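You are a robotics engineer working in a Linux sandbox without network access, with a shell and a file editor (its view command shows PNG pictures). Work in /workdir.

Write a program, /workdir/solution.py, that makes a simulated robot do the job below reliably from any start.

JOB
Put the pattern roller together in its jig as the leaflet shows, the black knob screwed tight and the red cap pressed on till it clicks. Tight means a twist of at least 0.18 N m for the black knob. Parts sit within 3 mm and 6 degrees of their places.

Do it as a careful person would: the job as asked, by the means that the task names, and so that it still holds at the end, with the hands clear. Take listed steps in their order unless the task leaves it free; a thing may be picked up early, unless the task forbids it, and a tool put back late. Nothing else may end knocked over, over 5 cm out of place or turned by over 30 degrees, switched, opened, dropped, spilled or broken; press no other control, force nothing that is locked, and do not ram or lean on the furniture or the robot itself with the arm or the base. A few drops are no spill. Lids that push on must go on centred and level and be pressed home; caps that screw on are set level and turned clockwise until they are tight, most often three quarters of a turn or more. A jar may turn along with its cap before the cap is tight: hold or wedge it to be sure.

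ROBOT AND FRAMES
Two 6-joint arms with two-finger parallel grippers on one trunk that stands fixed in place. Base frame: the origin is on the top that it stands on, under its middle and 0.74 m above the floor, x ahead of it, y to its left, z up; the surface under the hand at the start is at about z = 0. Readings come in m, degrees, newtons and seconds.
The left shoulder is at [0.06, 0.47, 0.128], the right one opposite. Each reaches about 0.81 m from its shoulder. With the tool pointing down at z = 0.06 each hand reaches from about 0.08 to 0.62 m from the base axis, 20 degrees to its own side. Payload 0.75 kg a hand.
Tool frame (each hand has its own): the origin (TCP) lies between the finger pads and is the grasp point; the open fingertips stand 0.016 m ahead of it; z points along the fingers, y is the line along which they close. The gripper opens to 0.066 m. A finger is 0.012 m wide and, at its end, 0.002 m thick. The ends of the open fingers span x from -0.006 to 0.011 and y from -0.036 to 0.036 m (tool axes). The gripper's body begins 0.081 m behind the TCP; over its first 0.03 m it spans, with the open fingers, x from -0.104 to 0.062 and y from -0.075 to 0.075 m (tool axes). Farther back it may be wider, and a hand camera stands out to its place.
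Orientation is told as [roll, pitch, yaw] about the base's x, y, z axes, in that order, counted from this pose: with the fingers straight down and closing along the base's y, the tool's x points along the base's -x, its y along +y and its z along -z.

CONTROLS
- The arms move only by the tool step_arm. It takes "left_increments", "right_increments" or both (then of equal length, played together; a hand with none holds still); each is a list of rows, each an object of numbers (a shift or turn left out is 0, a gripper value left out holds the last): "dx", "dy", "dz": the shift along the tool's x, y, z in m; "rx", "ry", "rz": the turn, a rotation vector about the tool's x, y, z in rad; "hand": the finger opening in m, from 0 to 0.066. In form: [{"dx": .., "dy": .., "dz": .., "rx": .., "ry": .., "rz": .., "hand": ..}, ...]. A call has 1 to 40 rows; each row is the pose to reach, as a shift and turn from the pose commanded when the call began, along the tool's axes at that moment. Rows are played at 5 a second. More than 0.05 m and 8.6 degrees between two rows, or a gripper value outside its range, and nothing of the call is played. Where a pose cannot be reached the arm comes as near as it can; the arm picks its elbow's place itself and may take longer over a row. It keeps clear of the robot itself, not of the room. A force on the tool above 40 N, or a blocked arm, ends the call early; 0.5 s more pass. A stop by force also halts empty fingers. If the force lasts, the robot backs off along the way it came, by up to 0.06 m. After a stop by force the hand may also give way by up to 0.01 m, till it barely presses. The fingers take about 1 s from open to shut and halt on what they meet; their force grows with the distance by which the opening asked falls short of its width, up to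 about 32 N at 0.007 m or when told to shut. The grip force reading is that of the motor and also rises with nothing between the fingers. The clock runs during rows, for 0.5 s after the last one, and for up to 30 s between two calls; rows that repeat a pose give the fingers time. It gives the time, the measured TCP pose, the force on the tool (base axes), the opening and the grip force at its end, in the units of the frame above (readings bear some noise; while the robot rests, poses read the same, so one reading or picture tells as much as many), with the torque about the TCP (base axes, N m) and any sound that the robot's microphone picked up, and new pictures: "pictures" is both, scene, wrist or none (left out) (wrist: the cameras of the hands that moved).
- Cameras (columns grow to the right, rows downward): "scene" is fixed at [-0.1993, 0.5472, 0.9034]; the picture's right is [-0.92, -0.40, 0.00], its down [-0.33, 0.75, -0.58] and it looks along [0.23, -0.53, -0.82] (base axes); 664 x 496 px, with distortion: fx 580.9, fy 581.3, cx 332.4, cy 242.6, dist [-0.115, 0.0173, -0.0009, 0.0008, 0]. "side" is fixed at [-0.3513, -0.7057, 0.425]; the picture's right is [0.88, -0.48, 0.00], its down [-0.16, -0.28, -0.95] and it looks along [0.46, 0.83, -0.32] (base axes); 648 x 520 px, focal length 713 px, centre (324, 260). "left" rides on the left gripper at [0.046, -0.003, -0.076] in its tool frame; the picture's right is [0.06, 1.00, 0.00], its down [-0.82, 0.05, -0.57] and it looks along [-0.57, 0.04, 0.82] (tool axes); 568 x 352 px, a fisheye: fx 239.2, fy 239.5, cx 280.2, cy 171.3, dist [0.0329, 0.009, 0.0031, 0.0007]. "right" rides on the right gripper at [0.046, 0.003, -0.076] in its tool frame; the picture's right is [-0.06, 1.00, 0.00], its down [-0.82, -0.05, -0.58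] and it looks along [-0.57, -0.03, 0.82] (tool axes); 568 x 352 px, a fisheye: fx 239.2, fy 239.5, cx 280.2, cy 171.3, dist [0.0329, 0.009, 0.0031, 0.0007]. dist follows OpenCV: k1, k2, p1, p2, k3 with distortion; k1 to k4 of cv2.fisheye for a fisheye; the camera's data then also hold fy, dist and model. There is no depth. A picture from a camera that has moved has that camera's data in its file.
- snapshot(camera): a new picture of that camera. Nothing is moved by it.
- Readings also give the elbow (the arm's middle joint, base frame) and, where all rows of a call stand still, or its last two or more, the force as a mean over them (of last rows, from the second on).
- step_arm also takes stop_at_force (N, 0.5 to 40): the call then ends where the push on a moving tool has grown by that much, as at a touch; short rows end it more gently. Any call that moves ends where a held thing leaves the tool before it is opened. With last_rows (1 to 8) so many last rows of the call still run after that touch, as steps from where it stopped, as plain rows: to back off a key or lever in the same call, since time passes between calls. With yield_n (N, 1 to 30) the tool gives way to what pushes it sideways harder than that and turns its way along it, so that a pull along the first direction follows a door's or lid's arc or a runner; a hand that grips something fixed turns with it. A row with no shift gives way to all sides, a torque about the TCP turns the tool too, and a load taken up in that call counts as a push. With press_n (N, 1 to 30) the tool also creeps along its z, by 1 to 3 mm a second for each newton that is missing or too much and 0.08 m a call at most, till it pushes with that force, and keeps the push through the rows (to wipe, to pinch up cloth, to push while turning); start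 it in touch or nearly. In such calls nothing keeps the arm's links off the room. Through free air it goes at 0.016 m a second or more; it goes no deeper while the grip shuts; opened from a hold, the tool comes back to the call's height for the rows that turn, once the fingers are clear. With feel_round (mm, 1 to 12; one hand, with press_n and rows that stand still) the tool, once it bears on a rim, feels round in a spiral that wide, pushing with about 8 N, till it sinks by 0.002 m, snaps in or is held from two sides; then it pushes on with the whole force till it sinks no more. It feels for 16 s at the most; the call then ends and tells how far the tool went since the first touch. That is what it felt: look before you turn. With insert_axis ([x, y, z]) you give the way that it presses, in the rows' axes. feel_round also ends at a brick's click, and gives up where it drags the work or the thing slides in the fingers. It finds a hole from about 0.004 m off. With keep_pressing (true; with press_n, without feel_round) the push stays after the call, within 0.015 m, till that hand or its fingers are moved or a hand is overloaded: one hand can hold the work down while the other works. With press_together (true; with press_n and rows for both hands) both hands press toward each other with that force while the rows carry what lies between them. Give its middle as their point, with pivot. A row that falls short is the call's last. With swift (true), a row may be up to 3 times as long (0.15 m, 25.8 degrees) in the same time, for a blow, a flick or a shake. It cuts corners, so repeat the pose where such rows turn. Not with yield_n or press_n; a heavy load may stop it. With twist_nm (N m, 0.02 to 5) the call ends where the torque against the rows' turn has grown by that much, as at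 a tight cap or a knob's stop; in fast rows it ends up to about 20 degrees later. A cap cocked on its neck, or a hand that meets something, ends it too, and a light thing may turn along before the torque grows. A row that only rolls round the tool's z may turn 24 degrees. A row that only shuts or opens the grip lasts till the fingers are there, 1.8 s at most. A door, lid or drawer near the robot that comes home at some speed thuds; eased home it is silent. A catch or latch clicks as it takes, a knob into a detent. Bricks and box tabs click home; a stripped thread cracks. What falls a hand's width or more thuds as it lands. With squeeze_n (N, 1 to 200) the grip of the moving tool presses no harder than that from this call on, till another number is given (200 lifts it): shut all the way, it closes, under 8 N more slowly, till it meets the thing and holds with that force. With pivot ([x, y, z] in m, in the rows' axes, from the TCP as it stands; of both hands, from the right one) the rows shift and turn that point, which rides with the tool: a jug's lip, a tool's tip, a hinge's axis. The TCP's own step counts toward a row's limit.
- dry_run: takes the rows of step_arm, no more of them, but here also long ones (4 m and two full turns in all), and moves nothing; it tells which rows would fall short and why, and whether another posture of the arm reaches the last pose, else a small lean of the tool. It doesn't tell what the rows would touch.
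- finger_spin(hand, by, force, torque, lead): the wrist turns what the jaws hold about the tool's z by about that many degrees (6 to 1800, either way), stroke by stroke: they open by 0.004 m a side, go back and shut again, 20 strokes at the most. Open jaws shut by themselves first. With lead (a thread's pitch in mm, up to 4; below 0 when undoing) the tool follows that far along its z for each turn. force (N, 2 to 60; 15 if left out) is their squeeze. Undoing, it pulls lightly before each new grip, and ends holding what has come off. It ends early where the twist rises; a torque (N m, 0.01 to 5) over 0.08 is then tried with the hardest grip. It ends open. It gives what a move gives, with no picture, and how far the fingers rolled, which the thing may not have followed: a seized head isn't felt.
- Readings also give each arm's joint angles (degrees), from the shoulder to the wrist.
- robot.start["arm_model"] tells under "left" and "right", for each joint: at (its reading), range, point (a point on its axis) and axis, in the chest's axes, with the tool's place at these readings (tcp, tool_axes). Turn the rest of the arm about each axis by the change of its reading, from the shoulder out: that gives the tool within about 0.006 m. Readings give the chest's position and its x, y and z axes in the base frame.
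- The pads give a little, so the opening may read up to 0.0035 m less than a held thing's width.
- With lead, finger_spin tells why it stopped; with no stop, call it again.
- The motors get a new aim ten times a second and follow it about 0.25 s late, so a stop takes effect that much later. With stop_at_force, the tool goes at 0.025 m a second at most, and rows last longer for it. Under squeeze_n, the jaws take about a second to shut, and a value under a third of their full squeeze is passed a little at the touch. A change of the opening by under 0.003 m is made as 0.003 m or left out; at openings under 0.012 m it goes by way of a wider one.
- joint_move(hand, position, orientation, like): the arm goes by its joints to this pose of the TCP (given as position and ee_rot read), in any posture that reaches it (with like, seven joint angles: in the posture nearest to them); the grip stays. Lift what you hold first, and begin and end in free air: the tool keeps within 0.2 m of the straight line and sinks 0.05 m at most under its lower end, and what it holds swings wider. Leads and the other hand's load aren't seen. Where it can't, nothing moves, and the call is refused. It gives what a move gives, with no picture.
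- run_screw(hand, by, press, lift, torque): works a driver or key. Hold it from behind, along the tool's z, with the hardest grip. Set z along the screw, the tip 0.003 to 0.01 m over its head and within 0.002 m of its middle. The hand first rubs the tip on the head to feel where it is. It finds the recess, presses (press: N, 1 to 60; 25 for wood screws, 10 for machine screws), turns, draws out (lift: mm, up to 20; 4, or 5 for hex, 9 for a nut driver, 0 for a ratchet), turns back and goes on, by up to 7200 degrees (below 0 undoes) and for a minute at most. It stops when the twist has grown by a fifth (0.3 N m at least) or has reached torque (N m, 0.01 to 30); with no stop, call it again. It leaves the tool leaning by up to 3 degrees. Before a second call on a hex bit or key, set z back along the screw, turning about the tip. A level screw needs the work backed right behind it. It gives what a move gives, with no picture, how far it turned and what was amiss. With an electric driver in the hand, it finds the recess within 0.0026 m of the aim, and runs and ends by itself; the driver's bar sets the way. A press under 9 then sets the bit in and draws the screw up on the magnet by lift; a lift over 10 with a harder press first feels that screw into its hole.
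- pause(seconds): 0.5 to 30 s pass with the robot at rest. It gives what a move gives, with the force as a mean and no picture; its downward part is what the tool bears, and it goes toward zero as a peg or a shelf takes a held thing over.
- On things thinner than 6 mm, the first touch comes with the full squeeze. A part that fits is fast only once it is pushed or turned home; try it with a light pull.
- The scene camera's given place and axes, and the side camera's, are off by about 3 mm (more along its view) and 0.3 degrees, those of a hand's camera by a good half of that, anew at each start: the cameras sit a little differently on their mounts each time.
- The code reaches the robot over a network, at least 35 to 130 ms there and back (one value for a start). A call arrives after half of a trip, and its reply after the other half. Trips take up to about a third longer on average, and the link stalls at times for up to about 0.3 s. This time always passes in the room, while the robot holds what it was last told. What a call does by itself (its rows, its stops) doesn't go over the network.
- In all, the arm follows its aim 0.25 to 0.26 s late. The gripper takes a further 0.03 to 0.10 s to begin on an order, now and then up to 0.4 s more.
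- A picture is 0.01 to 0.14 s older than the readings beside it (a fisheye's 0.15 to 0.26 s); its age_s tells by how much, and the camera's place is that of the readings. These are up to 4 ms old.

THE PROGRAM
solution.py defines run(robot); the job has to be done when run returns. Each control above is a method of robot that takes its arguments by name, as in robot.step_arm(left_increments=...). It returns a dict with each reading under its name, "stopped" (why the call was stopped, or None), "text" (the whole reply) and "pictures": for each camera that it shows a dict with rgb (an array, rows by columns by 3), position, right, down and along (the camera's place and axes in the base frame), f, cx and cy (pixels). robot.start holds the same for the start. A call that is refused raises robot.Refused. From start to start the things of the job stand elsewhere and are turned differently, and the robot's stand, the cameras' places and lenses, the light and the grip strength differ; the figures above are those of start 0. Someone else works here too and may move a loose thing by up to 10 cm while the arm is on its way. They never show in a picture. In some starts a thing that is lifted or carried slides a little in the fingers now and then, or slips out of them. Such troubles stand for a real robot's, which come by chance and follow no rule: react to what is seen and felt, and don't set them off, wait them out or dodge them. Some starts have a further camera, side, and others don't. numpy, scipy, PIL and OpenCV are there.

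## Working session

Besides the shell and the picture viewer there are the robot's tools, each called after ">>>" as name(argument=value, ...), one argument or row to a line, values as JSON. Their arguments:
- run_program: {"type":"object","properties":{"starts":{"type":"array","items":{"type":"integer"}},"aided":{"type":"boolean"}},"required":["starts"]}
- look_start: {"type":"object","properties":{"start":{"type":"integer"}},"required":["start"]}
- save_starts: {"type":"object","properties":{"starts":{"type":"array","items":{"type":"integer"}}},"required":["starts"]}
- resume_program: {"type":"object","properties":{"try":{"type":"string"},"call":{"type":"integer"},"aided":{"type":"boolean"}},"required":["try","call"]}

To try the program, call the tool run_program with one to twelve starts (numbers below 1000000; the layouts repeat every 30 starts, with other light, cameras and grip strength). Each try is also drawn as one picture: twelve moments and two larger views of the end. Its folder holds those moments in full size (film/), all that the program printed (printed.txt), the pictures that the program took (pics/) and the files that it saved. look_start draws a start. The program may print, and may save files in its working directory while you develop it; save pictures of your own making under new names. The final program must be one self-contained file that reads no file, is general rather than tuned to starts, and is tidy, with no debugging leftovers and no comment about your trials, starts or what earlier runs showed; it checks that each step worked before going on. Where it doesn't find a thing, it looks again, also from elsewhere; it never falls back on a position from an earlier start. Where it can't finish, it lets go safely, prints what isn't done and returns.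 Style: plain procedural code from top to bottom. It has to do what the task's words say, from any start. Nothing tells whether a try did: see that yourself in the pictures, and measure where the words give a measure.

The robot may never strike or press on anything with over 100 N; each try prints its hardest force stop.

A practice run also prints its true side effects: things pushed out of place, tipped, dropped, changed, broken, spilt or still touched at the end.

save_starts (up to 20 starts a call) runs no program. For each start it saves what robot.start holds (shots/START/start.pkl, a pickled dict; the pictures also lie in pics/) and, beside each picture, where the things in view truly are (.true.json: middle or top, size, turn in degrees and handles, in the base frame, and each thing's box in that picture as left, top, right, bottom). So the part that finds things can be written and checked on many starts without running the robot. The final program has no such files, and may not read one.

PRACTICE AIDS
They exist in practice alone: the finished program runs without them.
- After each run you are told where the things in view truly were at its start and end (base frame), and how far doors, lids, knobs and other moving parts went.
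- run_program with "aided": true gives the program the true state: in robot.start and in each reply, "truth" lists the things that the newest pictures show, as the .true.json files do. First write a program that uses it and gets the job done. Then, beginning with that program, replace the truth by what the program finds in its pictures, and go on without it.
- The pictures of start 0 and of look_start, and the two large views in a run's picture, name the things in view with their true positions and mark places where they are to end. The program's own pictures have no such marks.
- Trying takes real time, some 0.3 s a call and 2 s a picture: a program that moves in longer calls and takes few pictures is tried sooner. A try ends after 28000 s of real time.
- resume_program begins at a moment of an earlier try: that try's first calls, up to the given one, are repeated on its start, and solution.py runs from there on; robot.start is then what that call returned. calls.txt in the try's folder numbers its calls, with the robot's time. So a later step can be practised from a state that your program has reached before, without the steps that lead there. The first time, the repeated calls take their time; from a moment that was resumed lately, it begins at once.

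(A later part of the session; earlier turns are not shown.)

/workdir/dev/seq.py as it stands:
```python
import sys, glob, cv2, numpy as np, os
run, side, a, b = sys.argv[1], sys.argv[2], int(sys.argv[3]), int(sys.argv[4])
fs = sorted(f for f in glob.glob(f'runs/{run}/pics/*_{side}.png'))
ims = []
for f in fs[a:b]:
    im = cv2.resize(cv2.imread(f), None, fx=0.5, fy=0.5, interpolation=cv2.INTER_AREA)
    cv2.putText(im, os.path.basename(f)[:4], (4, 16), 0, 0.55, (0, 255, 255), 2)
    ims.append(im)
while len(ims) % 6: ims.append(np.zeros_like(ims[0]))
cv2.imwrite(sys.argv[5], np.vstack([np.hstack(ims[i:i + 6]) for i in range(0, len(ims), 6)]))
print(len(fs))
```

View /workdir/dev/s135.png

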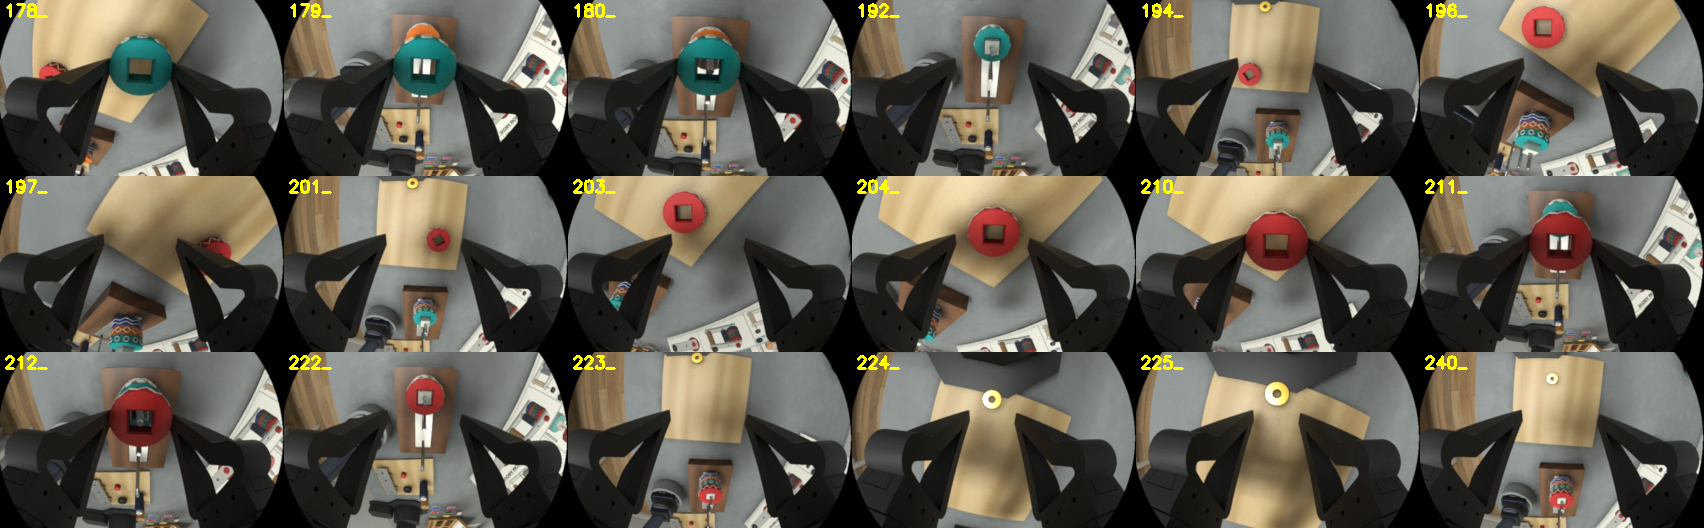

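View /workdir/dev/s144.png

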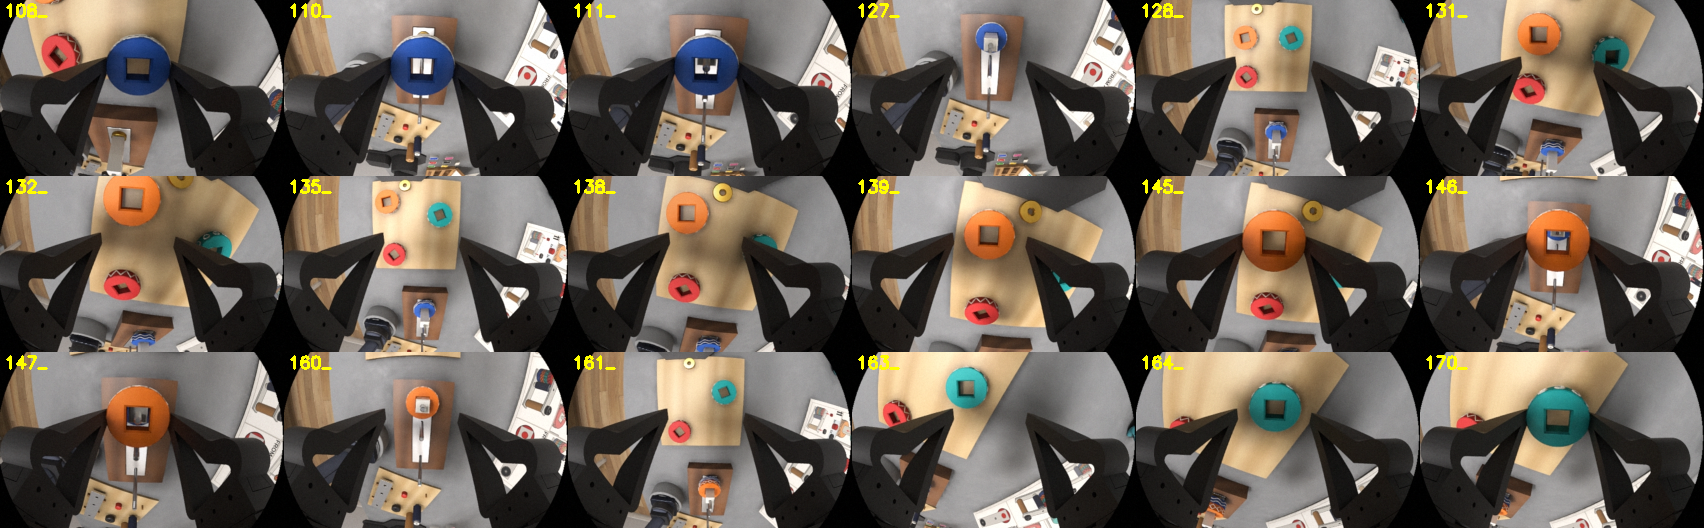

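View /workdir/dev/s139.png

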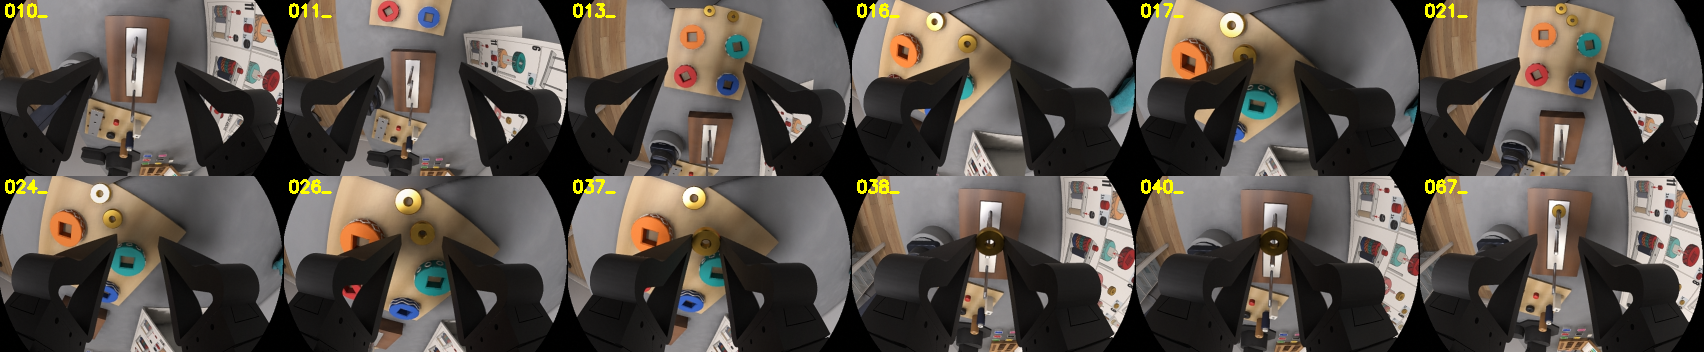

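>>> run_program(
  starts=[145,146,147,150,151,152,153,154,155,161,178,179],
)

```text
start 145: the program ran to its end; ended at 848 s after 425 calls; force stops 0; side effects: none; picture: runs/037_start145/film.png
truly, at the start (base frame, m): blue wave ring middle [0.15, 0.212, 0.015], turned -90.0 degrees; orange diamond ring middle [0.055, 0.297, 0.015], turned -78.0 degrees; teal bubble ring middle [0.15, 0.297, 0.015], turned -66.0 degrees; red zigzag ring middle [0.055, 0.212, 0.015], turned -54.0 degrees; brass collar middle [0.078, 0.358, 0.012], turned 90.0 degrees; brass collar middle [0.128, 0.358, 0.012], turned 90.0 degrees; square core middle [0.15, -0.146, 0.036], turned -94.0 degrees; ink roller middle [0.145, -0.211, 0.044], turned -94.0 degrees; wooden grip middle [0.141, -0.276, 0.044], turned -94.0 degrees; side plate middle [0.022, -0.202, 0.019], turned -94.0 degrees; black knob middle [0.083, -0.247, 0.017], turned 86.0 degrees; red axle cap middle [0.088, -0.167, 0.016], turned 86.0 degrees; pattern roller leaflet middle [0.434, 0.064, 0.133], turned -80.0 degrees; roller frame middle [0.125, 0.03, 0.072], turned -90.0 degrees; roller jig middle [0.125, 0.03, 0.015], turned -90.0 degrees; ring board middle [0.1, 0.275, 0.004], turned -90.0 degrees
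truly, at the end (base frame, m): blue wave ring middle [0.125, 0.086, 0.045], turned -91.0 degrees; orange diamond ring middle [0.126, 0.086, 0.059], turned -91.0 degrees; teal bubble ring middle [0.126, 0.086, 0.073], turned -90.0 degrees; red zigzag ring middle [0.126, 0.086, 0.087], turned -90.0 degrees; brass collar middle [0.125, 0.086, 0.098], turned 80.0 degrees; brass collar middle [0.126, 0.085, 0.035], turned 81.0 degrees; square core middle [0.125, 0.086, 0.066], turned -90.0 degrees; ink roller middle [0.125, 0.045, 0.067], turned -94.0 degrees; wooden grip middle [0.125, -0.03, 0.067], turned -94.0 degrees; side plate middle [0.125, 0.028, 0.106], turned -91.0 degrees; black knob middle [0.125, -0.029, 0.118], turned 54.0 degrees; red axle cap middle [0.126, 0.086, 0.117], turned 85.0 degrees; large blue pan middle [0.197, -0.432, 0.008], turned -88.0 degrees; ring board middle [0.1, 0.275, 0.004], turned -90.0 degrees; large pink pan middle [0.27, -0.432, 0.008], turned -84.0 degrees; roller parts board middle [0.084, -0.207, 0.011], turned -94.0 degrees
The roller is put together.

start 146: the program ran to its end; ended at 882 s after 457 calls; force stops 0; side effects: none; picture: runs/037_start146/film.png
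truly, at the start (base frame, m): blue wave ring middle [0.144, 0.208, 0.015], turned -96.0 degrees; orange diamond ring middle [0.057, 0.302, 0.015], turned -84.0 degrees; teal bubble ring middle [0.152, 0.293, 0.015], turned -72.0 degrees; red zigzag ring middle [0.049, 0.218, 0.015], turned -60.0 degrees; brass collar middle [0.086, 0.361, 0.012], turned 84.0 degrees; brass collar middle [0.136, 0.356, 0.012], turned 84.0 degrees; square core middle [0.155, -0.147, 0.036], turned -86.0 degrees; ink roller middle [0.16, -0.212, 0.044], turned -86.0 degrees; wooden grip middle [0.164, -0.277, 0.044], turned -86.0 degrees; side plate middle [0.036, -0.221, 0.019], turned -86.0 degrees; black knob middle [0.103, -0.256, 0.017], turned 94.0 degrees; red axle cap middle [0.097, -0.176, 0.016], turned 94.0 degrees; pattern roller leaflet middle [0.398, 0.1, 0.133], turned -76.0 degrees; roller frame middle [0.125, 0.03, 0.072], turned -90.0 degrees; roller jig middle [0.125, 0.03, 0.015], turned -90.0 degrees; ring board middle [0.1, 0.276, 0.004], turned -96.0 degrees
truly, at the end (base frame, m): blue wave ring middle [0.125, 0.088, 0.045], turned -91.0 degrees; orange diamond ring middle [0.125, 0.087, 0.059], turned -91.0 degrees; teal bubble ring middle [0.125, 0.087, 0.073], turned -91.0 degrees; red zigzag ring middle [0.124, 0.088, 0.087], turned -91.0 degrees; brass collar middle [0.125, 0.088, 0.098], turned 62.0 degrees; brass collar middle [0.125, 0.088, 0.035], turned 51.0 degrees; square core middle [0.125, 0.088, 0.066], turned -91.0 degrees; ink roller middle [0.124, 0.048, 0.067], turned -90.0 degrees; wooden grip middle [0.124, -0.027, 0.067], turned -91.0 degrees; side plate middle [0.124, 0.031, 0.106], turned -91.0 degrees; black knob middle [0.124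, -0.027, 0.118], turned 61.0 degrees; red axle cap middle [0.125, 0.088, 0.117], turned 86.0 degrees; ring board middle [0.1, 0.276, 0.004], turned -96.0 degrees; large blue pan middle [0.197, -0.432, 0.008], turned -88.0 degrees; large pink pan middle [0.27, -0.432, 0.008], turned -84.0 degrees; roller parts board middle [0.098, -0.216, 0.011], turned -86.0 degrees
collar: it is not where it was seen
The roller is put together.

start 147: the program ran to its end; ended at 866 s after 435 calls; force stops 0; side effects: none; picture: runs/037_start147/film.png
truly, at the start (base frame, m): blue wave ring middle [0.15, 0.212, 0.015], turned -90.0 degrees; orange diamond ring middle [0.055, 0.297, 0.015], turned -78.0 degrees; teal bubble ring middle [0.15, 0.297, 0.015], turned -66.0 degrees; red zigzag ring middle [0.055, 0.212, 0.015], turned -54.0 degrees; brass collar middle [0.078, 0.358, 0.012], turned 90.0 degrees; brass collar middle [0.128, 0.358, 0.012], turned 90.0 degrees; square core middle [0.148, -0.144, 0.036], turned -96.0 degrees; ink roller middle [0.141, -0.209, 0.044], turned -96.0 degrees; wooden grip middle [0.134, -0.273, 0.044], turned -96.0 degrees; side plate middle [0.018, -0.195, 0.019], turned -96.0 degrees; black knob middle [0.077, -0.242, 0.017], turned 84.0 degrees; red axle cap middle [0.086, -0.162, 0.016], turned 84.0 degrees; pattern roller leaflet middle [0.438, 0.122, 0.133], turned -74.0 degrees; roller frame middle [0.125, 0.03, 0.072], turned -90.0 degrees; roller jig middle [0.125, 0.03, 0.015], turned -90.0 degrees; ring board middle [0.1, 0.275, 0.004], turned -90.0 degrees
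truly, at the end (base frame, m): blue wave ring middle [0.126, 0.088, 0.045], turned -90.0 degrees; orange diamond ring middle [0.126, 0.088, 0.059], turned -90.0 degrees; teal bubble ring middle [0.125, 0.088, 0.073], turned -90.0 degrees; red zigzag ring middle [0.126, 0.088, 0.087], turned -90.0 degrees; brass collar middle [0.126, 0.088, 0.098], turned 80.0 degrees; brass collar middle [0.125, 0.088, 0.035], turned 80.0 degrees; square core middle [0.125, 0.088, 0.066], turned -90.0 degrees; ink roller middle [0.125, 0.048, 0.067], turned -96.0 degrees; wooden grip middle [0.125, -0.026, 0.067], turned -93.0 degrees; side plate middle [0.125, 0.031, 0.106], turned -91.0 degrees; black knob middle [0.125, -0.027, 0.118], turned 42.0 degrees; red axle cap middle [0.125, 0.088, 0.117], turned 83.0 degrees; ring board middle [0.1, 0.275, 0.004], turned -90.0 degrees; large blue pan middle [0.197, -0.432, 0.008], turned -88.0 degrees; large pink pan middle [0.27, -0.432, 0.008], turned -84.0 degrees; roller parts board middle [0.08, -0.202, 0.011], turned -96.0 degrees
orange ring: it is not where it was seen
The roller is put together.

start 150: the program ran to its end; ended at 864 s after 426 calls; force stops 0; side effects: none; picture: runs/037_start150/film.png
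truly, at the start (base frame, m): blue wave ring middle [0.139, 0.207, 0.015], turned -95.0 degrees; orange diamond ring middle [0.051, 0.3, 0.015], turned -83.0 degrees; teal bubble ring middle [0.146, 0.292, 0.015], turned -71.0 degrees; red zigzag ring middle [0.044, 0.215, 0.015], turned -59.0 degrees; brass collar middle [0.079, 0.359, 0.012], turned 85.0 degrees; brass collar middle [0.129, 0.355, 0.012], turned 85.0 degrees; square core middle [0.145, -0.128, 0.036], turned -92.0 degrees; ink roller middle [0.143, -0.193, 0.044], turned -92.0 degrees; wooden grip middle [0.141, -0.258, 0.044], turned -92.0 degrees; side plate middle [0.019, -0.189, 0.019], turned -92.0 degrees; black knob middle [0.082, -0.231, 0.017], turned 88.0 degrees; red axle cap middle [0.084, -0.151, 0.016], turned 88.0 degrees; pattern roller leaflet middle [0.406, 0.001, 0.133], turned -92.0 degrees; roller frame middle [0.125, 0.03, 0.072], turned -90.0 degrees; roller jig middle [0.125, 0.03, 0.015], turned -90.0 degrees; roller parts board middle [0.081, -0.191, 0.011], turned -92.0 degrees
truly, at the end (base frame, m): blue wave ring middle [0.126, 0.087, 0.045], turned -90.0 degrees; orange diamond ring middle [0.127, 0.087, 0.059], turned -90.0 degrees; teal bubble ring middle [0.127, 0.087, 0.073], turned -90.0 degrees; red zigzag ring middle [0.127, 0.087, 0.087], turned -90.0 degrees; brass collar middle [0.126, 0.087, 0.098], turned 89.0 degrees; brass collar middle [0.126, 0.087, 0.035], turned 77.0 degrees; square core middle [0.126, 0.087, 0.066], turned -90.0 degrees; ink roller middle [0.126, 0.047, 0.067], turned -89.0 degrees; wooden grip middle [0.126, -0.028, 0.067], turned -90.0 degrees; side plate middle [0.127, 0.03, 0.106], turned -90.0 degrees; black knob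 middle [0.126, -0.028, 0.118], turned 40.0 degrees; red axle cap middle [0.126, 0.087, 0.117], turned 88.0 degrees; large blue pan middle [0.197, -0.432, 0.008], turned -88.0 degrees; ring board middle [0.094, 0.274, 0.004], turned -95.0 degrees; large pink pan middle [0.27, -0.432, 0.008], turned -84.0 degrees; roller parts board middle [0.082, -0.191, 0.011], turned -92.0 degrees
collar: it is not where it was seen
The roller is put together.

start 151: the program ran to its end; ended at 873 s after 445 calls; force stops 0; side effects: none; picture: runs/037_start151/film.png
truly, at the start (base frame, m): blue wave ring middle [0.15, 0.212, 0.015], turned -90.0 degrees; orange diamond ring middle [0.055, 0.297, 0.015], turned -78.0 degrees; teal bubble ring middle [0.15, 0.297, 0.015], turned -66.0 degrees; red zigzag ring middle [0.055, 0.212, 0.015], turned -54.0 degrees; brass collar middle [0.078, 0.358, 0.012], turned 90.0 degrees; brass collar middle [0.128, 0.358, 0.012], turned 90.0 degrees; square core middle [0.156, -0.161, 0.036], turned -97.0 degrees; ink roller middle [0.148, -0.225, 0.044], turned -97.0 degrees; wooden grip middle [0.14, -0.29, 0.044], turned -97.0 degrees; side plate middle [0.025, -0.209, 0.019], turned -97.0 degrees; black knob middle [0.083, -0.257, 0.017], turned 83.0 degrees; red axle cap middle [0.094, -0.178, 0.016], turned 83.0 degrees; pattern roller leaflet middle [0.395, 0.051, 0.133], turned -85.0 degrees; roller frame middle [0.125, 0.03, 0.072], turned -90.0 degrees; roller jig middle [0.125, 0.03, 0.015], turned -90.0 degrees; teal t-shirt middle [0.509, 0.553, 0.03], its own corners (two of the hem, then the upper outer ends) [[0.543, 0.542, 0.002], [0.534, 0.484, 0.002], [0.553, 0.521, 0.023], [0.474, 0.553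, 0.002]], the middle of its top edge [0.476, 0.49, 0.003], 21% lying open
truly, at the end (base frame, m): blue wave ring middle [0.126, 0.086, 0.045], turned -90.0 degrees; orange diamond ring middle [0.126, 0.086, 0.059], turned -90.0 degrees; teal bubble ring middle [0.126, 0.086, 0.073], turned -90.0 degrees; red zigzag ring middle [0.126, 0.086, 0.087], turned -90.0 degrees; brass collar middle [0.126, 0.086, 0.098], turned 84.0 degrees; brass collar middle [0.126, 0.086, 0.035], turned 85.0 degrees; square core middle [0.126, 0.086, 0.066], turned -90.0 degrees; ink roller middle [0.126, 0.046, 0.067], turned -96.0 degrees; wooden grip middle [0.125, -0.029, 0.067], turned -96.0 degrees; side plate middle [0.126, 0.03, 0.106], turned -90.0 degrees; black knob middle [0.125, -0.029, 0.118], turned 52.0 degrees; red axle cap middle [0.126, 0.086, 0.117], turned 83.0 degrees; large blue pan middle [0.197, -0.432, 0.008], turned -88.0 degrees; ring board middle [0.1, 0.275, 0.004], turned -90.0 degrees; large pink pan middle [0.27, -0.432, 0.008], turned -84.0 degrees; roller parts board middle [0.086, -0.217, 0.011], turned -97.0 degrees
The roller is put together.

start 152: the program ran to its end; ended at 823 s after 407 calls; force stops 0; side effects: none; picture: runs/037_start152/film.png
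truly, at the start (base frame, m): blue wave ring middle [0.15, 0.212, 0.015], turned -90.0 degrees; orange diamond ring middle [0.055, 0.297, 0.015], turned -78.0 degrees; teal bubble ring middle [0.15, 0.297, 0.015], turned -66.0 degrees; red zigzag ring middle [0.055, 0.212, 0.015], turned -54.0 degrees; brass collar middle [0.078, 0.358, 0.012], turned 90.0 degrees; brass collar middle [0.128, 0.358, 0.012], turned 90.0 degrees; square core middle [0.138, -0.143, 0.036], turned -99.0 degrees; ink roller middle [0.128, -0.207, 0.044], turned -99.0 degrees; wooden grip middle [0.118, -0.271, 0.044], turned -99.0 degrees; side plate middle [0.006, -0.188, 0.019], turned -99.0 degrees; black knob middle [0.063, -0.237, 0.017], turned 81.0 degrees; red axle cap middle [0.075, -0.158, 0.016], turned 81.0 degrees; pattern roller leaflet middle [0.403, -0.076, 0.133], turned -70.0 degrees; roller frame middle [0.125, 0.03, 0.072], turned -90.0 degrees; roller jig middle [0.125, 0.03, 0.015], turned -90.0 degrees; ring board middle [0.1, 0.275, 0.004], turned -90.0 degrees
truly, at the end (base frame, m): blue wave ring middle [0.126, 0.087, 0.045], turned -90.0 degrees; orange diamond ring middle [0.126, 0.087, 0.059], turned -90.0 degrees; teal bubble ring middle [0.126, 0.086, 0.073], turned -90.0 degrees; red zigzag ring middle [0.126, 0.087, 0.087], turned -90.0 degrees; brass collar middle [0.126, 0.086, 0.098], turned 84.0 degrees; brass collar middle [0.126, 0.087, 0.035], turned 84.0 degrees; square core middle [0.126, 0.087, 0.066], turned -90.0 degrees; ink roller middle [0.125, 0.046, 0.067], turned -99.0 degrees; wooden grip middle [0.125, -0.028, 0.067], turned -100.0 degrees; side plate middle [0.126, 0.03, 0.106], turned -91.0 degrees; black knob middle [0.125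, -0.029, 0.118], turned 59.0 degrees; red axle cap middle [0.126, 0.086, 0.117], turned 81.0 degrees; ring board middle [0.1, 0.275, 0.004], turned -90.0 degrees; large blue pan middle [0.197, -0.432, 0.008], turned -88.0 degrees; large pink pan middle [0.27, -0.432, 0.008], turned -84.0 degrees; large red pan middle [0.197, -0.492, 0.008], turned -94.0 degrees
The roller is put together.

start 153: the program ran to its end; ended at 892 s after 452 calls; force stops 0; side effects: none; picture: runs/037_start153/film.png
truly, at the start (base frame, m): blue wave ring middle [0.16, 0.209, 0.015], turned -92.0 degrees; orange diamond ring middle [0.068, 0.297, 0.015], turned -80.0 degrees; teal bubble ring middle [0.163, 0.294, 0.015], turned -68.0 degrees; red zigzag ring middle [0.065, 0.212, 0.015], turned -56.0 degrees; brass collar middle [0.093, 0.357, 0.012], turned 88.0 degrees; brass collar middle [0.143, 0.356, 0.012], turned 88.0 degrees; square core middle [0.14, -0.149, 0.036], turned -85.0 degrees; ink roller middle [0.146, -0.214, 0.044], turned -85.0 degrees; wooden grip middle [0.152, -0.278, 0.044], turned -85.0 degrees; side plate middle [0.022, -0.225, 0.019], turned -85.0 degrees; black knob middle [0.09, -0.259, 0.017], turned 95.0 degrees; red axle cap middle [0.082, -0.179, 0.016], turned 95.0 degrees; pattern roller leaflet middle [0.403, -0.069, 0.133], turned -71.0 degrees; roller frame middle [0.125, 0.03, 0.072], turned -90.0 degrees; roller jig middle [0.125, 0.03, 0.015], turned -90.0 degrees; ring board middle [0.112, 0.274, 0.004], turned -92.0 degrees
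truly, at the end (base frame, m): blue wave ring middle [0.126, 0.085, 0.045], turned -90.0 degrees; orange diamond ring middle [0.126, 0.085, 0.059], turned -91.0 degrees; teal bubble ring middle [0.126, 0.085, 0.073], turned -91.0 degrees; red zigzag ring middle [0.126, 0.085, 0.087], turned -91.0 degrees; brass collar middle [0.126, 0.085, 0.098], turned 73.0 degrees; brass collar middle [0.126, 0.085, 0.035], turned 70.0 degrees; square core middle [0.126, 0.085, 0.066], turned -90.0 degrees; ink roller middle [0.126, 0.045, 0.067], turned -86.0 degrees; wooden grip middle [0.125, -0.03, 0.067], turned -88.0 degrees; side plate middle [0.126, 0.029, 0.106], turned -90.0 degrees; black knob middle [0.125, -0.03, 0.118], turned 65.0 degrees; red axle cap middle [0.126, 0.085, 0.117], turned 94.0 degrees; ring board middle [0.112, 0.273, 0.004], turned -92.0 degrees; large blue pan middle [0.197, -0.432, 0.008], turned -88.0 degrees; large pink pan middle [0.27, -0.432, 0.008], turned -84.0 degrees; roller parts board middle [0.083, -0.221, 0.011], turned -85.0 degrees
The roller is put together.

start 154: the program ran to its end; ended at 889 s after 461 calls; force stops 0; side effects: none; picture: runs/037_start154/film.png
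truly, at the start (base frame, m): blue wave ring middle [0.15, 0.212, 0.015], turned -90.0 degrees; orange diamond ring middle [0.055, 0.297, 0.015], turned -78.0 degrees; teal bubble ring middle [0.15, 0.297, 0.015], turned -66.0 degrees; red zigzag ring middle [0.055, 0.212, 0.015], turned -54.0 degrees; brass collar middle [0.078, 0.358, 0.012], turned 90.0 degrees; brass collar middle [0.128, 0.358, 0.012], turned 90.0 degrees; square core middle [0.133, -0.174, 0.036], turned -105.0 degrees; ink roller middle [0.116, -0.237, 0.044], turned -105.0 degrees; wooden grip middle [0.098, -0.3, 0.044], turned -105.0 degrees; side plate middle [-0.004, -0.204, 0.019], turned -105.0 degrees; black knob middle [0.047, -0.26, 0.017], turned 75.0 degrees; red axle cap middle [0.068, -0.182, 0.016], turned 75.0 degrees; pattern roller leaflet middle [0.41, -0.016, 0.133], turned -94.0 degrees; roller frame middle [0.125, 0.03, 0.072], turned -90.0 degrees; roller jig middle [0.125, 0.03, 0.015], turned -90.0 degrees; ring board middle [0.1, 0.275, 0.004], turned -90.0 degrees
truly, at the end (base frame, m): blue wave ring middle [0.126, 0.089, 0.045], turned -91.0 degrees; orange diamond ring middle [0.126, 0.089, 0.059], turned -91.0 degrees; teal bubble ring middle [0.126, 0.088, 0.073], turned -91.0 degrees; red zigzag ring middle [0.126, 0.089, 0.087], turned -91.0 degrees; brass collar middle [0.126, 0.089, 0.098], turned 78.0 degrees; brass collar middle [0.126, 0.088, 0.035], turned 81.0 degrees; square core middle [0.126, 0.088, 0.066], turned -91.0 degrees; ink roller middle [0.125, 0.049, 0.067], turned -106.0 degrees; wooden grip middle [0.125, -0.026, 0.067], turned -106.0 degrees; side plate middle [0.126, 0.032, 0.106], turned -90.0 degrees; black knob middle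 [0.125, -0.026, 0.118], turned 43.0 degrees; red axle cap middle [0.126, 0.089, 0.117], turned 75.0 degrees; ring board middle [0.1, 0.275, 0.004], turned -90.0 degrees; large blue pan middle [0.197, -0.432, 0.008], turned -88.0 degrees; large pink pan middle [0.27, -0.432, 0.008], turned -84.0 degrees; large red pan middle [0.197, -0.492, 0.008], turned -94.0 degrees
The roller is put together.

start 155: the program ran to its end; ended at 848 s after 424 calls; force stops 0; side effects: none; picture: runs/037_start155/film.png
truly, at the start (base frame, m): blue wave ring middle [0.149, 0.208, 0.015], turned -95.0 degrees; orange diamond ring middle [0.061, 0.3, 0.015], turned -83.0 degrees; teal bubble ring middle [0.155, 0.293, 0.015], turned -71.0 degrees; red zigzag ring middle [0.054, 0.215, 0.015], turned -59.0 degrees; brass collar middle [0.088, 0.359, 0.012], turned 85.0 degrees; brass collar middle [0.138, 0.355, 0.012], turned 85.0 degrees; square core middle [0.137, -0.142, 0.036], turned -83.0 degrees; ink roller middle [0.146, -0.207, 0.044], turned -83.0 degrees; wooden grip middle [0.154, -0.271, 0.044], turned -83.0 degrees; side plate middle [0.023, -0.222, 0.019], turned -83.0 degrees; black knob middle [0.091, -0.254, 0.017], turned 97.0 degrees; red axle cap middle [0.081, -0.175, 0.016], turned 97.0 degrees; pattern roller leaflet middle [0.402, 0.107, 0.133], turned -102.0 degrees; roller frame middle [0.125, 0.03, 0.072], turned -90.0 degrees; teal t-shirt middle [0.509, 0.553, 0.03], its own corners (two of the hem, then the upper outer ends) [[0.543, 0.542, 0.002], [0.534, 0.484, 0.002], [0.553, 0.521, 0.023], [0.474, 0.553, 0.002]], the middle of its top edge [0.476, 0.49, 0.003], 21% lying open; roller jig middle [0.125, 0.03,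 0.015], turned -90.0 degrees
truly, at the end (base frame, m): blue wave ring middle [0.125, 0.089, 0.045], turned -90.0 degrees; orange diamond ring middle [0.125, 0.088, 0.059], turned -91.0 degrees; teal bubble ring middle [0.125, 0.088, 0.073], turned -91.0 degrees; red zigzag ring middle [0.125, 0.088, 0.087], turned -91.0 degrees; brass collar middle [0.125, 0.088, 0.098], turned 72.0 degrees; brass collar middle [0.125, 0.088, 0.035], turned 77.0 degrees; square core middle [0.125, 0.088, 0.066], turned -90.0 degrees; ink roller middle [0.125, 0.048, 0.067], turned -84.0 degrees; wooden grip middle [0.124, -0.026, 0.067], turned -84.0 degrees; side plate middle [0.125, 0.032, 0.106], turned -91.0 degrees; black knob middle [0.124, -0.027, 0.118], turned 68.0 degrees; red axle cap middle [0.125, 0.088, 0.117], turned 92.0 degrees; large blue pan middle [0.197, -0.432, 0.008], turned -88.0 degrees; ring board middle [0.104, 0.275, 0.004], turned -95.0 degrees; large pink pan middle [0.27, -0.432, 0.008], turned -84.0 degrees; roller parts board middle [0.083, -0.215, 0.011], turned -83.0 degrees
The roller is put together.

start 161: the program ran to its end; ended at 894 s after 444 calls; force stops 0; side effects: none; picture: runs/037_start161/film.png
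truly, at the start (base frame, m): blue wave ring middle [0.14, 0.212, 0.015], turned -91.0 degrees; orange diamond ring middle [0.046, 0.298, 0.015], turned -79.0 degrees; teal bubble ring middle [0.141, 0.297, 0.015], turned -67.0 degrees; red zigzag ring middle [0.045, 0.213, 0.015], turned -55.0 degrees; brass collar middle [0.07, 0.359, 0.012], turned 89.0 degrees; brass collar middle [0.12, 0.358, 0.012], turned 89.0 degrees; square core middle [0.137, -0.172, 0.036], turned -104.0 degrees; ink roller middle [0.121, -0.235, 0.044], turned -104.0 degrees; wooden grip middle [0.105, -0.298, 0.044], turned -104.0 degrees; side plate middle [0.001, -0.205, 0.019], turned -104.0 degrees; black knob middle [0.053, -0.259, 0.017], turned 76.0 degrees; red axle cap middle [0.073, -0.182, 0.016], turned 76.0 degrees; pattern roller leaflet middle [0.422, -0.053, 0.133], turned -84.0 degrees; roller frame middle [0.125, 0.03, 0.072], turned -90.0 degrees; roller jig middle [0.125, 0.03, 0.015], turned -90.0 degrees; ring board middle [0.091, 0.275, 0.004], turned -91.0 degrees
truly, at the end (base frame, m): blue wave ring middle [0.125, 0.086, 0.045], turned -91.0 degrees; orange diamond ring middle [0.125, 0.086, 0.059], turned -91.0 degrees; teal bubble ring middle [0.125, 0.086, 0.073], turned -91.0 degrees; red zigzag ring middle [0.125, 0.086, 0.087], turned -91.0 degrees; brass collar middle [0.125, 0.086, 0.098], turned 78.0 degrees; brass collar middle [0.125, 0.086, 0.035], turned 80.0 degrees; square core middle [0.125, 0.086, 0.066], turned -91.0 degrees; ink roller middle [0.125, 0.046, 0.067], turned -104.0 degrees; wooden grip middle [0.125, -0.029, 0.067], turned -105.0 degrees; side plate middle [0.125, 0.029, 0.106], turned -91.0 degrees; black knob middle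 [0.124, -0.029, 0.118], turned 29.0 degrees; red axle cap middle [0.125, 0.086, 0.117], turned 78.0 degrees; ring board middle [0.092, 0.269, 0.004], turned -91.0 degrees; large blue pan middle [0.197, -0.432, 0.008], turned -88.0 degrees; large pink pan middle [0.27, -0.432, 0.008], turned -84.0 degrees; large red pan middle [0.197, -0.492, 0.008], turned -94.0 degrees
collar: the arm fell short
The roller is put together.

start 178: the program ran to its end; ended at 868 s after 437 calls; force stops 0; side effects: none; picture: runs/037_start178/film.png
truly, at the start (base frame, m): blue wave ring middle [0.15, 0.212, 0.015], turned -90.0 degrees; orange diamond ring middle [0.055, 0.297, 0.015], turned -78.0 degrees; teal bubble ring middle [0.15, 0.297, 0.015], turned -66.0 degrees; red zigzag ring middle [0.055, 0.212, 0.015], turned -54.0 degrees; brass collar middle [0.078, 0.358, 0.012], turned 90.0 degrees; brass collar middle [0.128, 0.358, 0.012], turned 90.0 degrees; square core middle [0.158, -0.124, 0.036], turned -89.0 degrees; ink roller middle [0.16, -0.189, 0.044], turned -89.0 degrees; wooden grip middle [0.161, -0.254, 0.044], turned -89.0 degrees; side plate middle [0.036, -0.192, 0.019], turned -89.0 degrees; black knob middle [0.101, -0.23, 0.017], turned 91.0 degrees; red axle cap middle [0.099, -0.15, 0.016], turned 91.0 degrees; pattern roller leaflet middle [0.433, 0.047, 0.133], turned -106.0 degrees; roller frame middle [0.125, 0.03, 0.072], turned -90.0 degrees; roller jig middle [0.125, 0.03, 0.015], turned -90.0 degrees; ring board middle [0.1, 0.275, 0.004], turned -90.0 degrees
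truly, at the end (base frame, m): blue wave ring middle [0.124, 0.086, 0.045], turned -91.0 degrees; orange diamond ring middle [0.124, 0.086, 0.059], turned -91.0 degrees; teal bubble ring middle [0.124, 0.086, 0.073], turned -91.0 degrees; red zigzag ring middle [0.124, 0.086, 0.087], turned -91.0 degrees; brass collar middle [0.124, 0.086, 0.098], turned 77.0 degrees; brass collar middle [0.125, 0.086, 0.035], turned 79.0 degrees; square core middle [0.124, 0.086, 0.066], turned -91.0 degrees; ink roller middle [0.124, 0.046, 0.067], turned -93.0 degrees; wooden grip middle [0.123, -0.029, 0.067], turned -89.0 degrees; side plate middle [0.124, 0.029, 0.106], turned -91.0 degrees; black knob middle [0.123, -0.029, 0.118], turned 59.0 degrees; red axle cap middle [0.125, 0.086, 0.117], turned 89.0 degrees; large blue pan middle [0.197, -0.432, 0.008], turned -88.0 degrees; ring board middle [0.1, 0.275, 0.004], turned -90.0 degrees; large pink pan middle [0.27, -0.432, 0.008], turned -84.0 degrees; large red pan middle [0.197, -0.492, 0.008], turned -94.0 degrees
The roller is put together.

start 179: the program ran to its end; ended at 844 s after 423 calls; force stops 0; side effects: none; picture: runs/037_start179/film.png
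truly, at the start (base frame, m): blue wave ring middle [0.14, 0.208, 0.015], turned -101.0 degrees; orange diamond ring middle [0.063, 0.309, 0.015], turned -89.0 degrees; teal bubble ring middle [0.156, 0.291, 0.015], turned -77.0 degrees; red zigzag ring middle [0.046, 0.226, 0.015], turned -65.0 degrees; brass collar middle [0.097, 0.365, 0.012], turned 79.0 degrees; brass collar middle [0.146, 0.355, 0.012], turned 79.0 degrees; square core middle [0.119, -0.143, 0.036], turned -83.0 degrees; ink roller middle [0.127, -0.208, 0.044], turned -83.0 degrees; wooden grip middle [0.135, -0.272, 0.044], turned -83.0 degrees; side plate middle [0.004, -0.222, 0.019], turned -83.0 degrees; black knob middle [0.072, -0.254, 0.017], turned 97.0 degrees; red axle cap middle [0.062, -0.175, 0.016], turned 97.0 degrees; pattern roller leaflet middle [0.429, 0.007, 0.133], turned -71.0 degrees; roller frame middle [0.125, 0.03, 0.072], turned -90.0 degrees; roller jig middle [0.125, 0.03, 0.015], turned -90.0 degrees; ring board middle [0.103, 0.279, 0.004], turned -101.0 degrees
truly, at the end (base frame, m): blue wave ring middle [0.125, 0.086, 0.045], turned -90.0 degrees; orange diamond ring middle [0.125, 0.086, 0.059], turned -90.0 degrees; teal bubble ring middle [0.125, 0.086, 0.073], turned -90.0 degrees; red zigzag ring middle [0.125, 0.086, 0.087], turned -90.0 degrees; brass collar middle [0.125, 0.086, 0.098], turned 63.0 degrees; brass collar middle [0.125, 0.086, 0.035], turned 68.0 degrees; square core middle [0.125, 0.086, 0.066], turned -90.0 degrees; ink roller middle [0.125, 0.046, 0.067], turned -84.0 degrees; wooden grip middle [0.124, -0.029, 0.067], turned -88.0 degrees; side plate middle [0.126, 0.03, 0.106], turned -91.0 degrees; black knob middle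 [0.125, -0.029, 0.118], turned 54.0 degrees; red axle cap middle [0.125, 0.086, 0.117], turned 96.0 degrees; ring board middle [0.103, 0.279, 0.004], turned -101.0 degrees; large blue pan middle [0.197, -0.432, 0.008], turned -88.0 degrees; large pink pan middle [0.27, -0.432, 0.008], turned -84.0 degrees; large red pan middle [0.197, -0.492, 0.008], turned -94.0 degrees
The roller is put together.
```

```bash
cd /workdir; python dev/seq.py 037_start146 left 4 16 dev/a1.png; python dev/seq.py 037_start147 left 16 28 dev/a2.png; python dev/seq.py 037_start150 left 4 16 dev/a3.png; python dev/seq.py 037_start161 left 38 56 dev/a4.png
python - <<'E'
import cv2, numpy as np
cv2.imwrite('/workdir/dev/a.png', np.vstack([cv2.imread(f'/workdir/dev/a{i}.png') for i in (1,2,3,4)]))
E
cmp solution.py runs/037_start179/solution.py && echo identical
```

```text
53
53
50
61
identical
```

View /workdir/runs/037_start161/film.png

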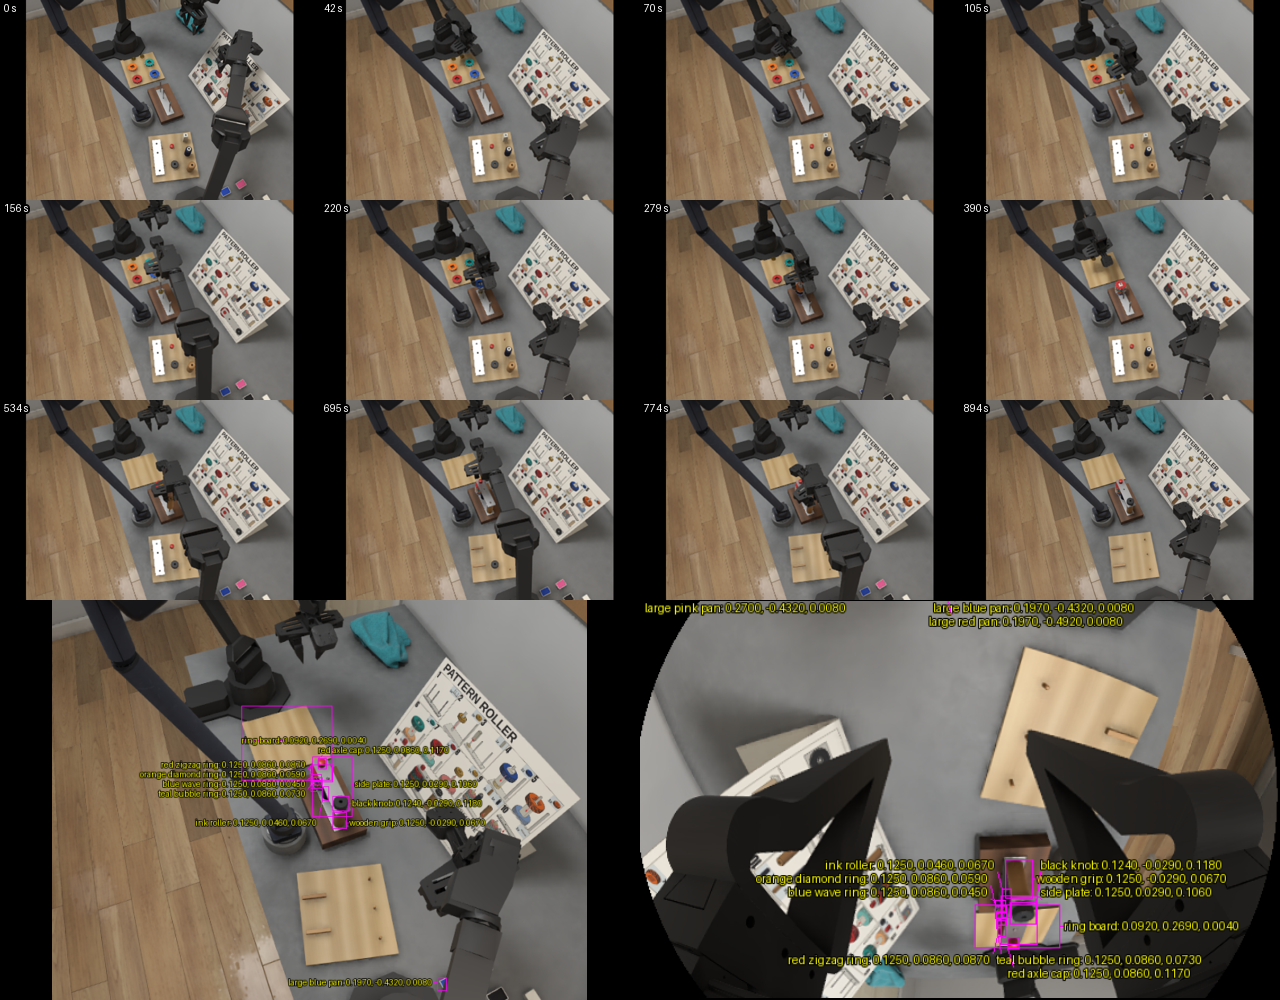

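View /workdir/dev/a.png

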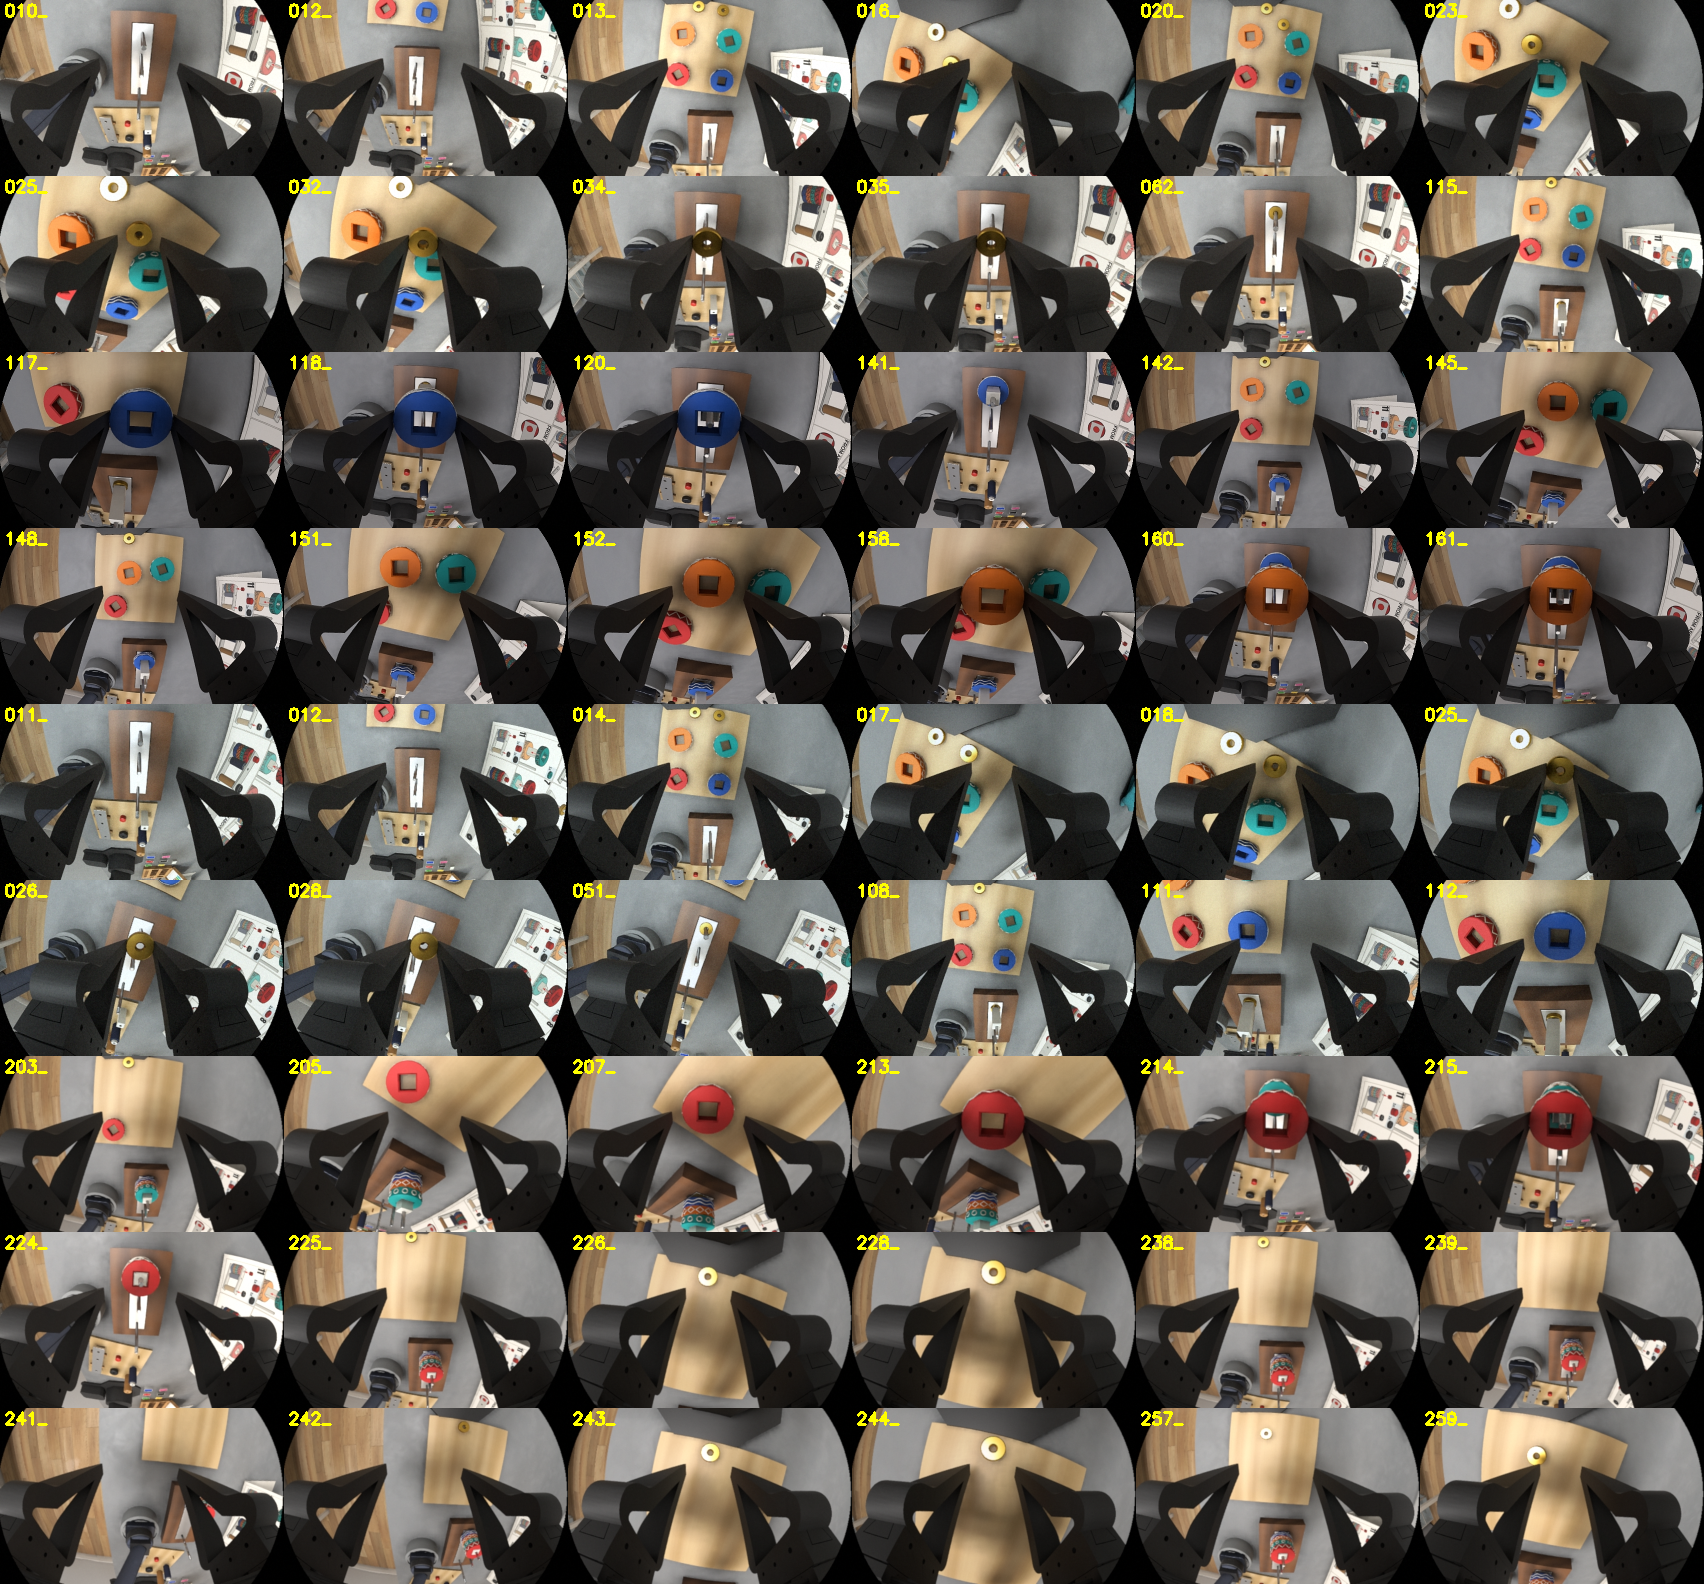

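```bash
cd /workdir && python dev/seq.py 037_start150 left 38 50 dev/a.png
```

```text
50
```

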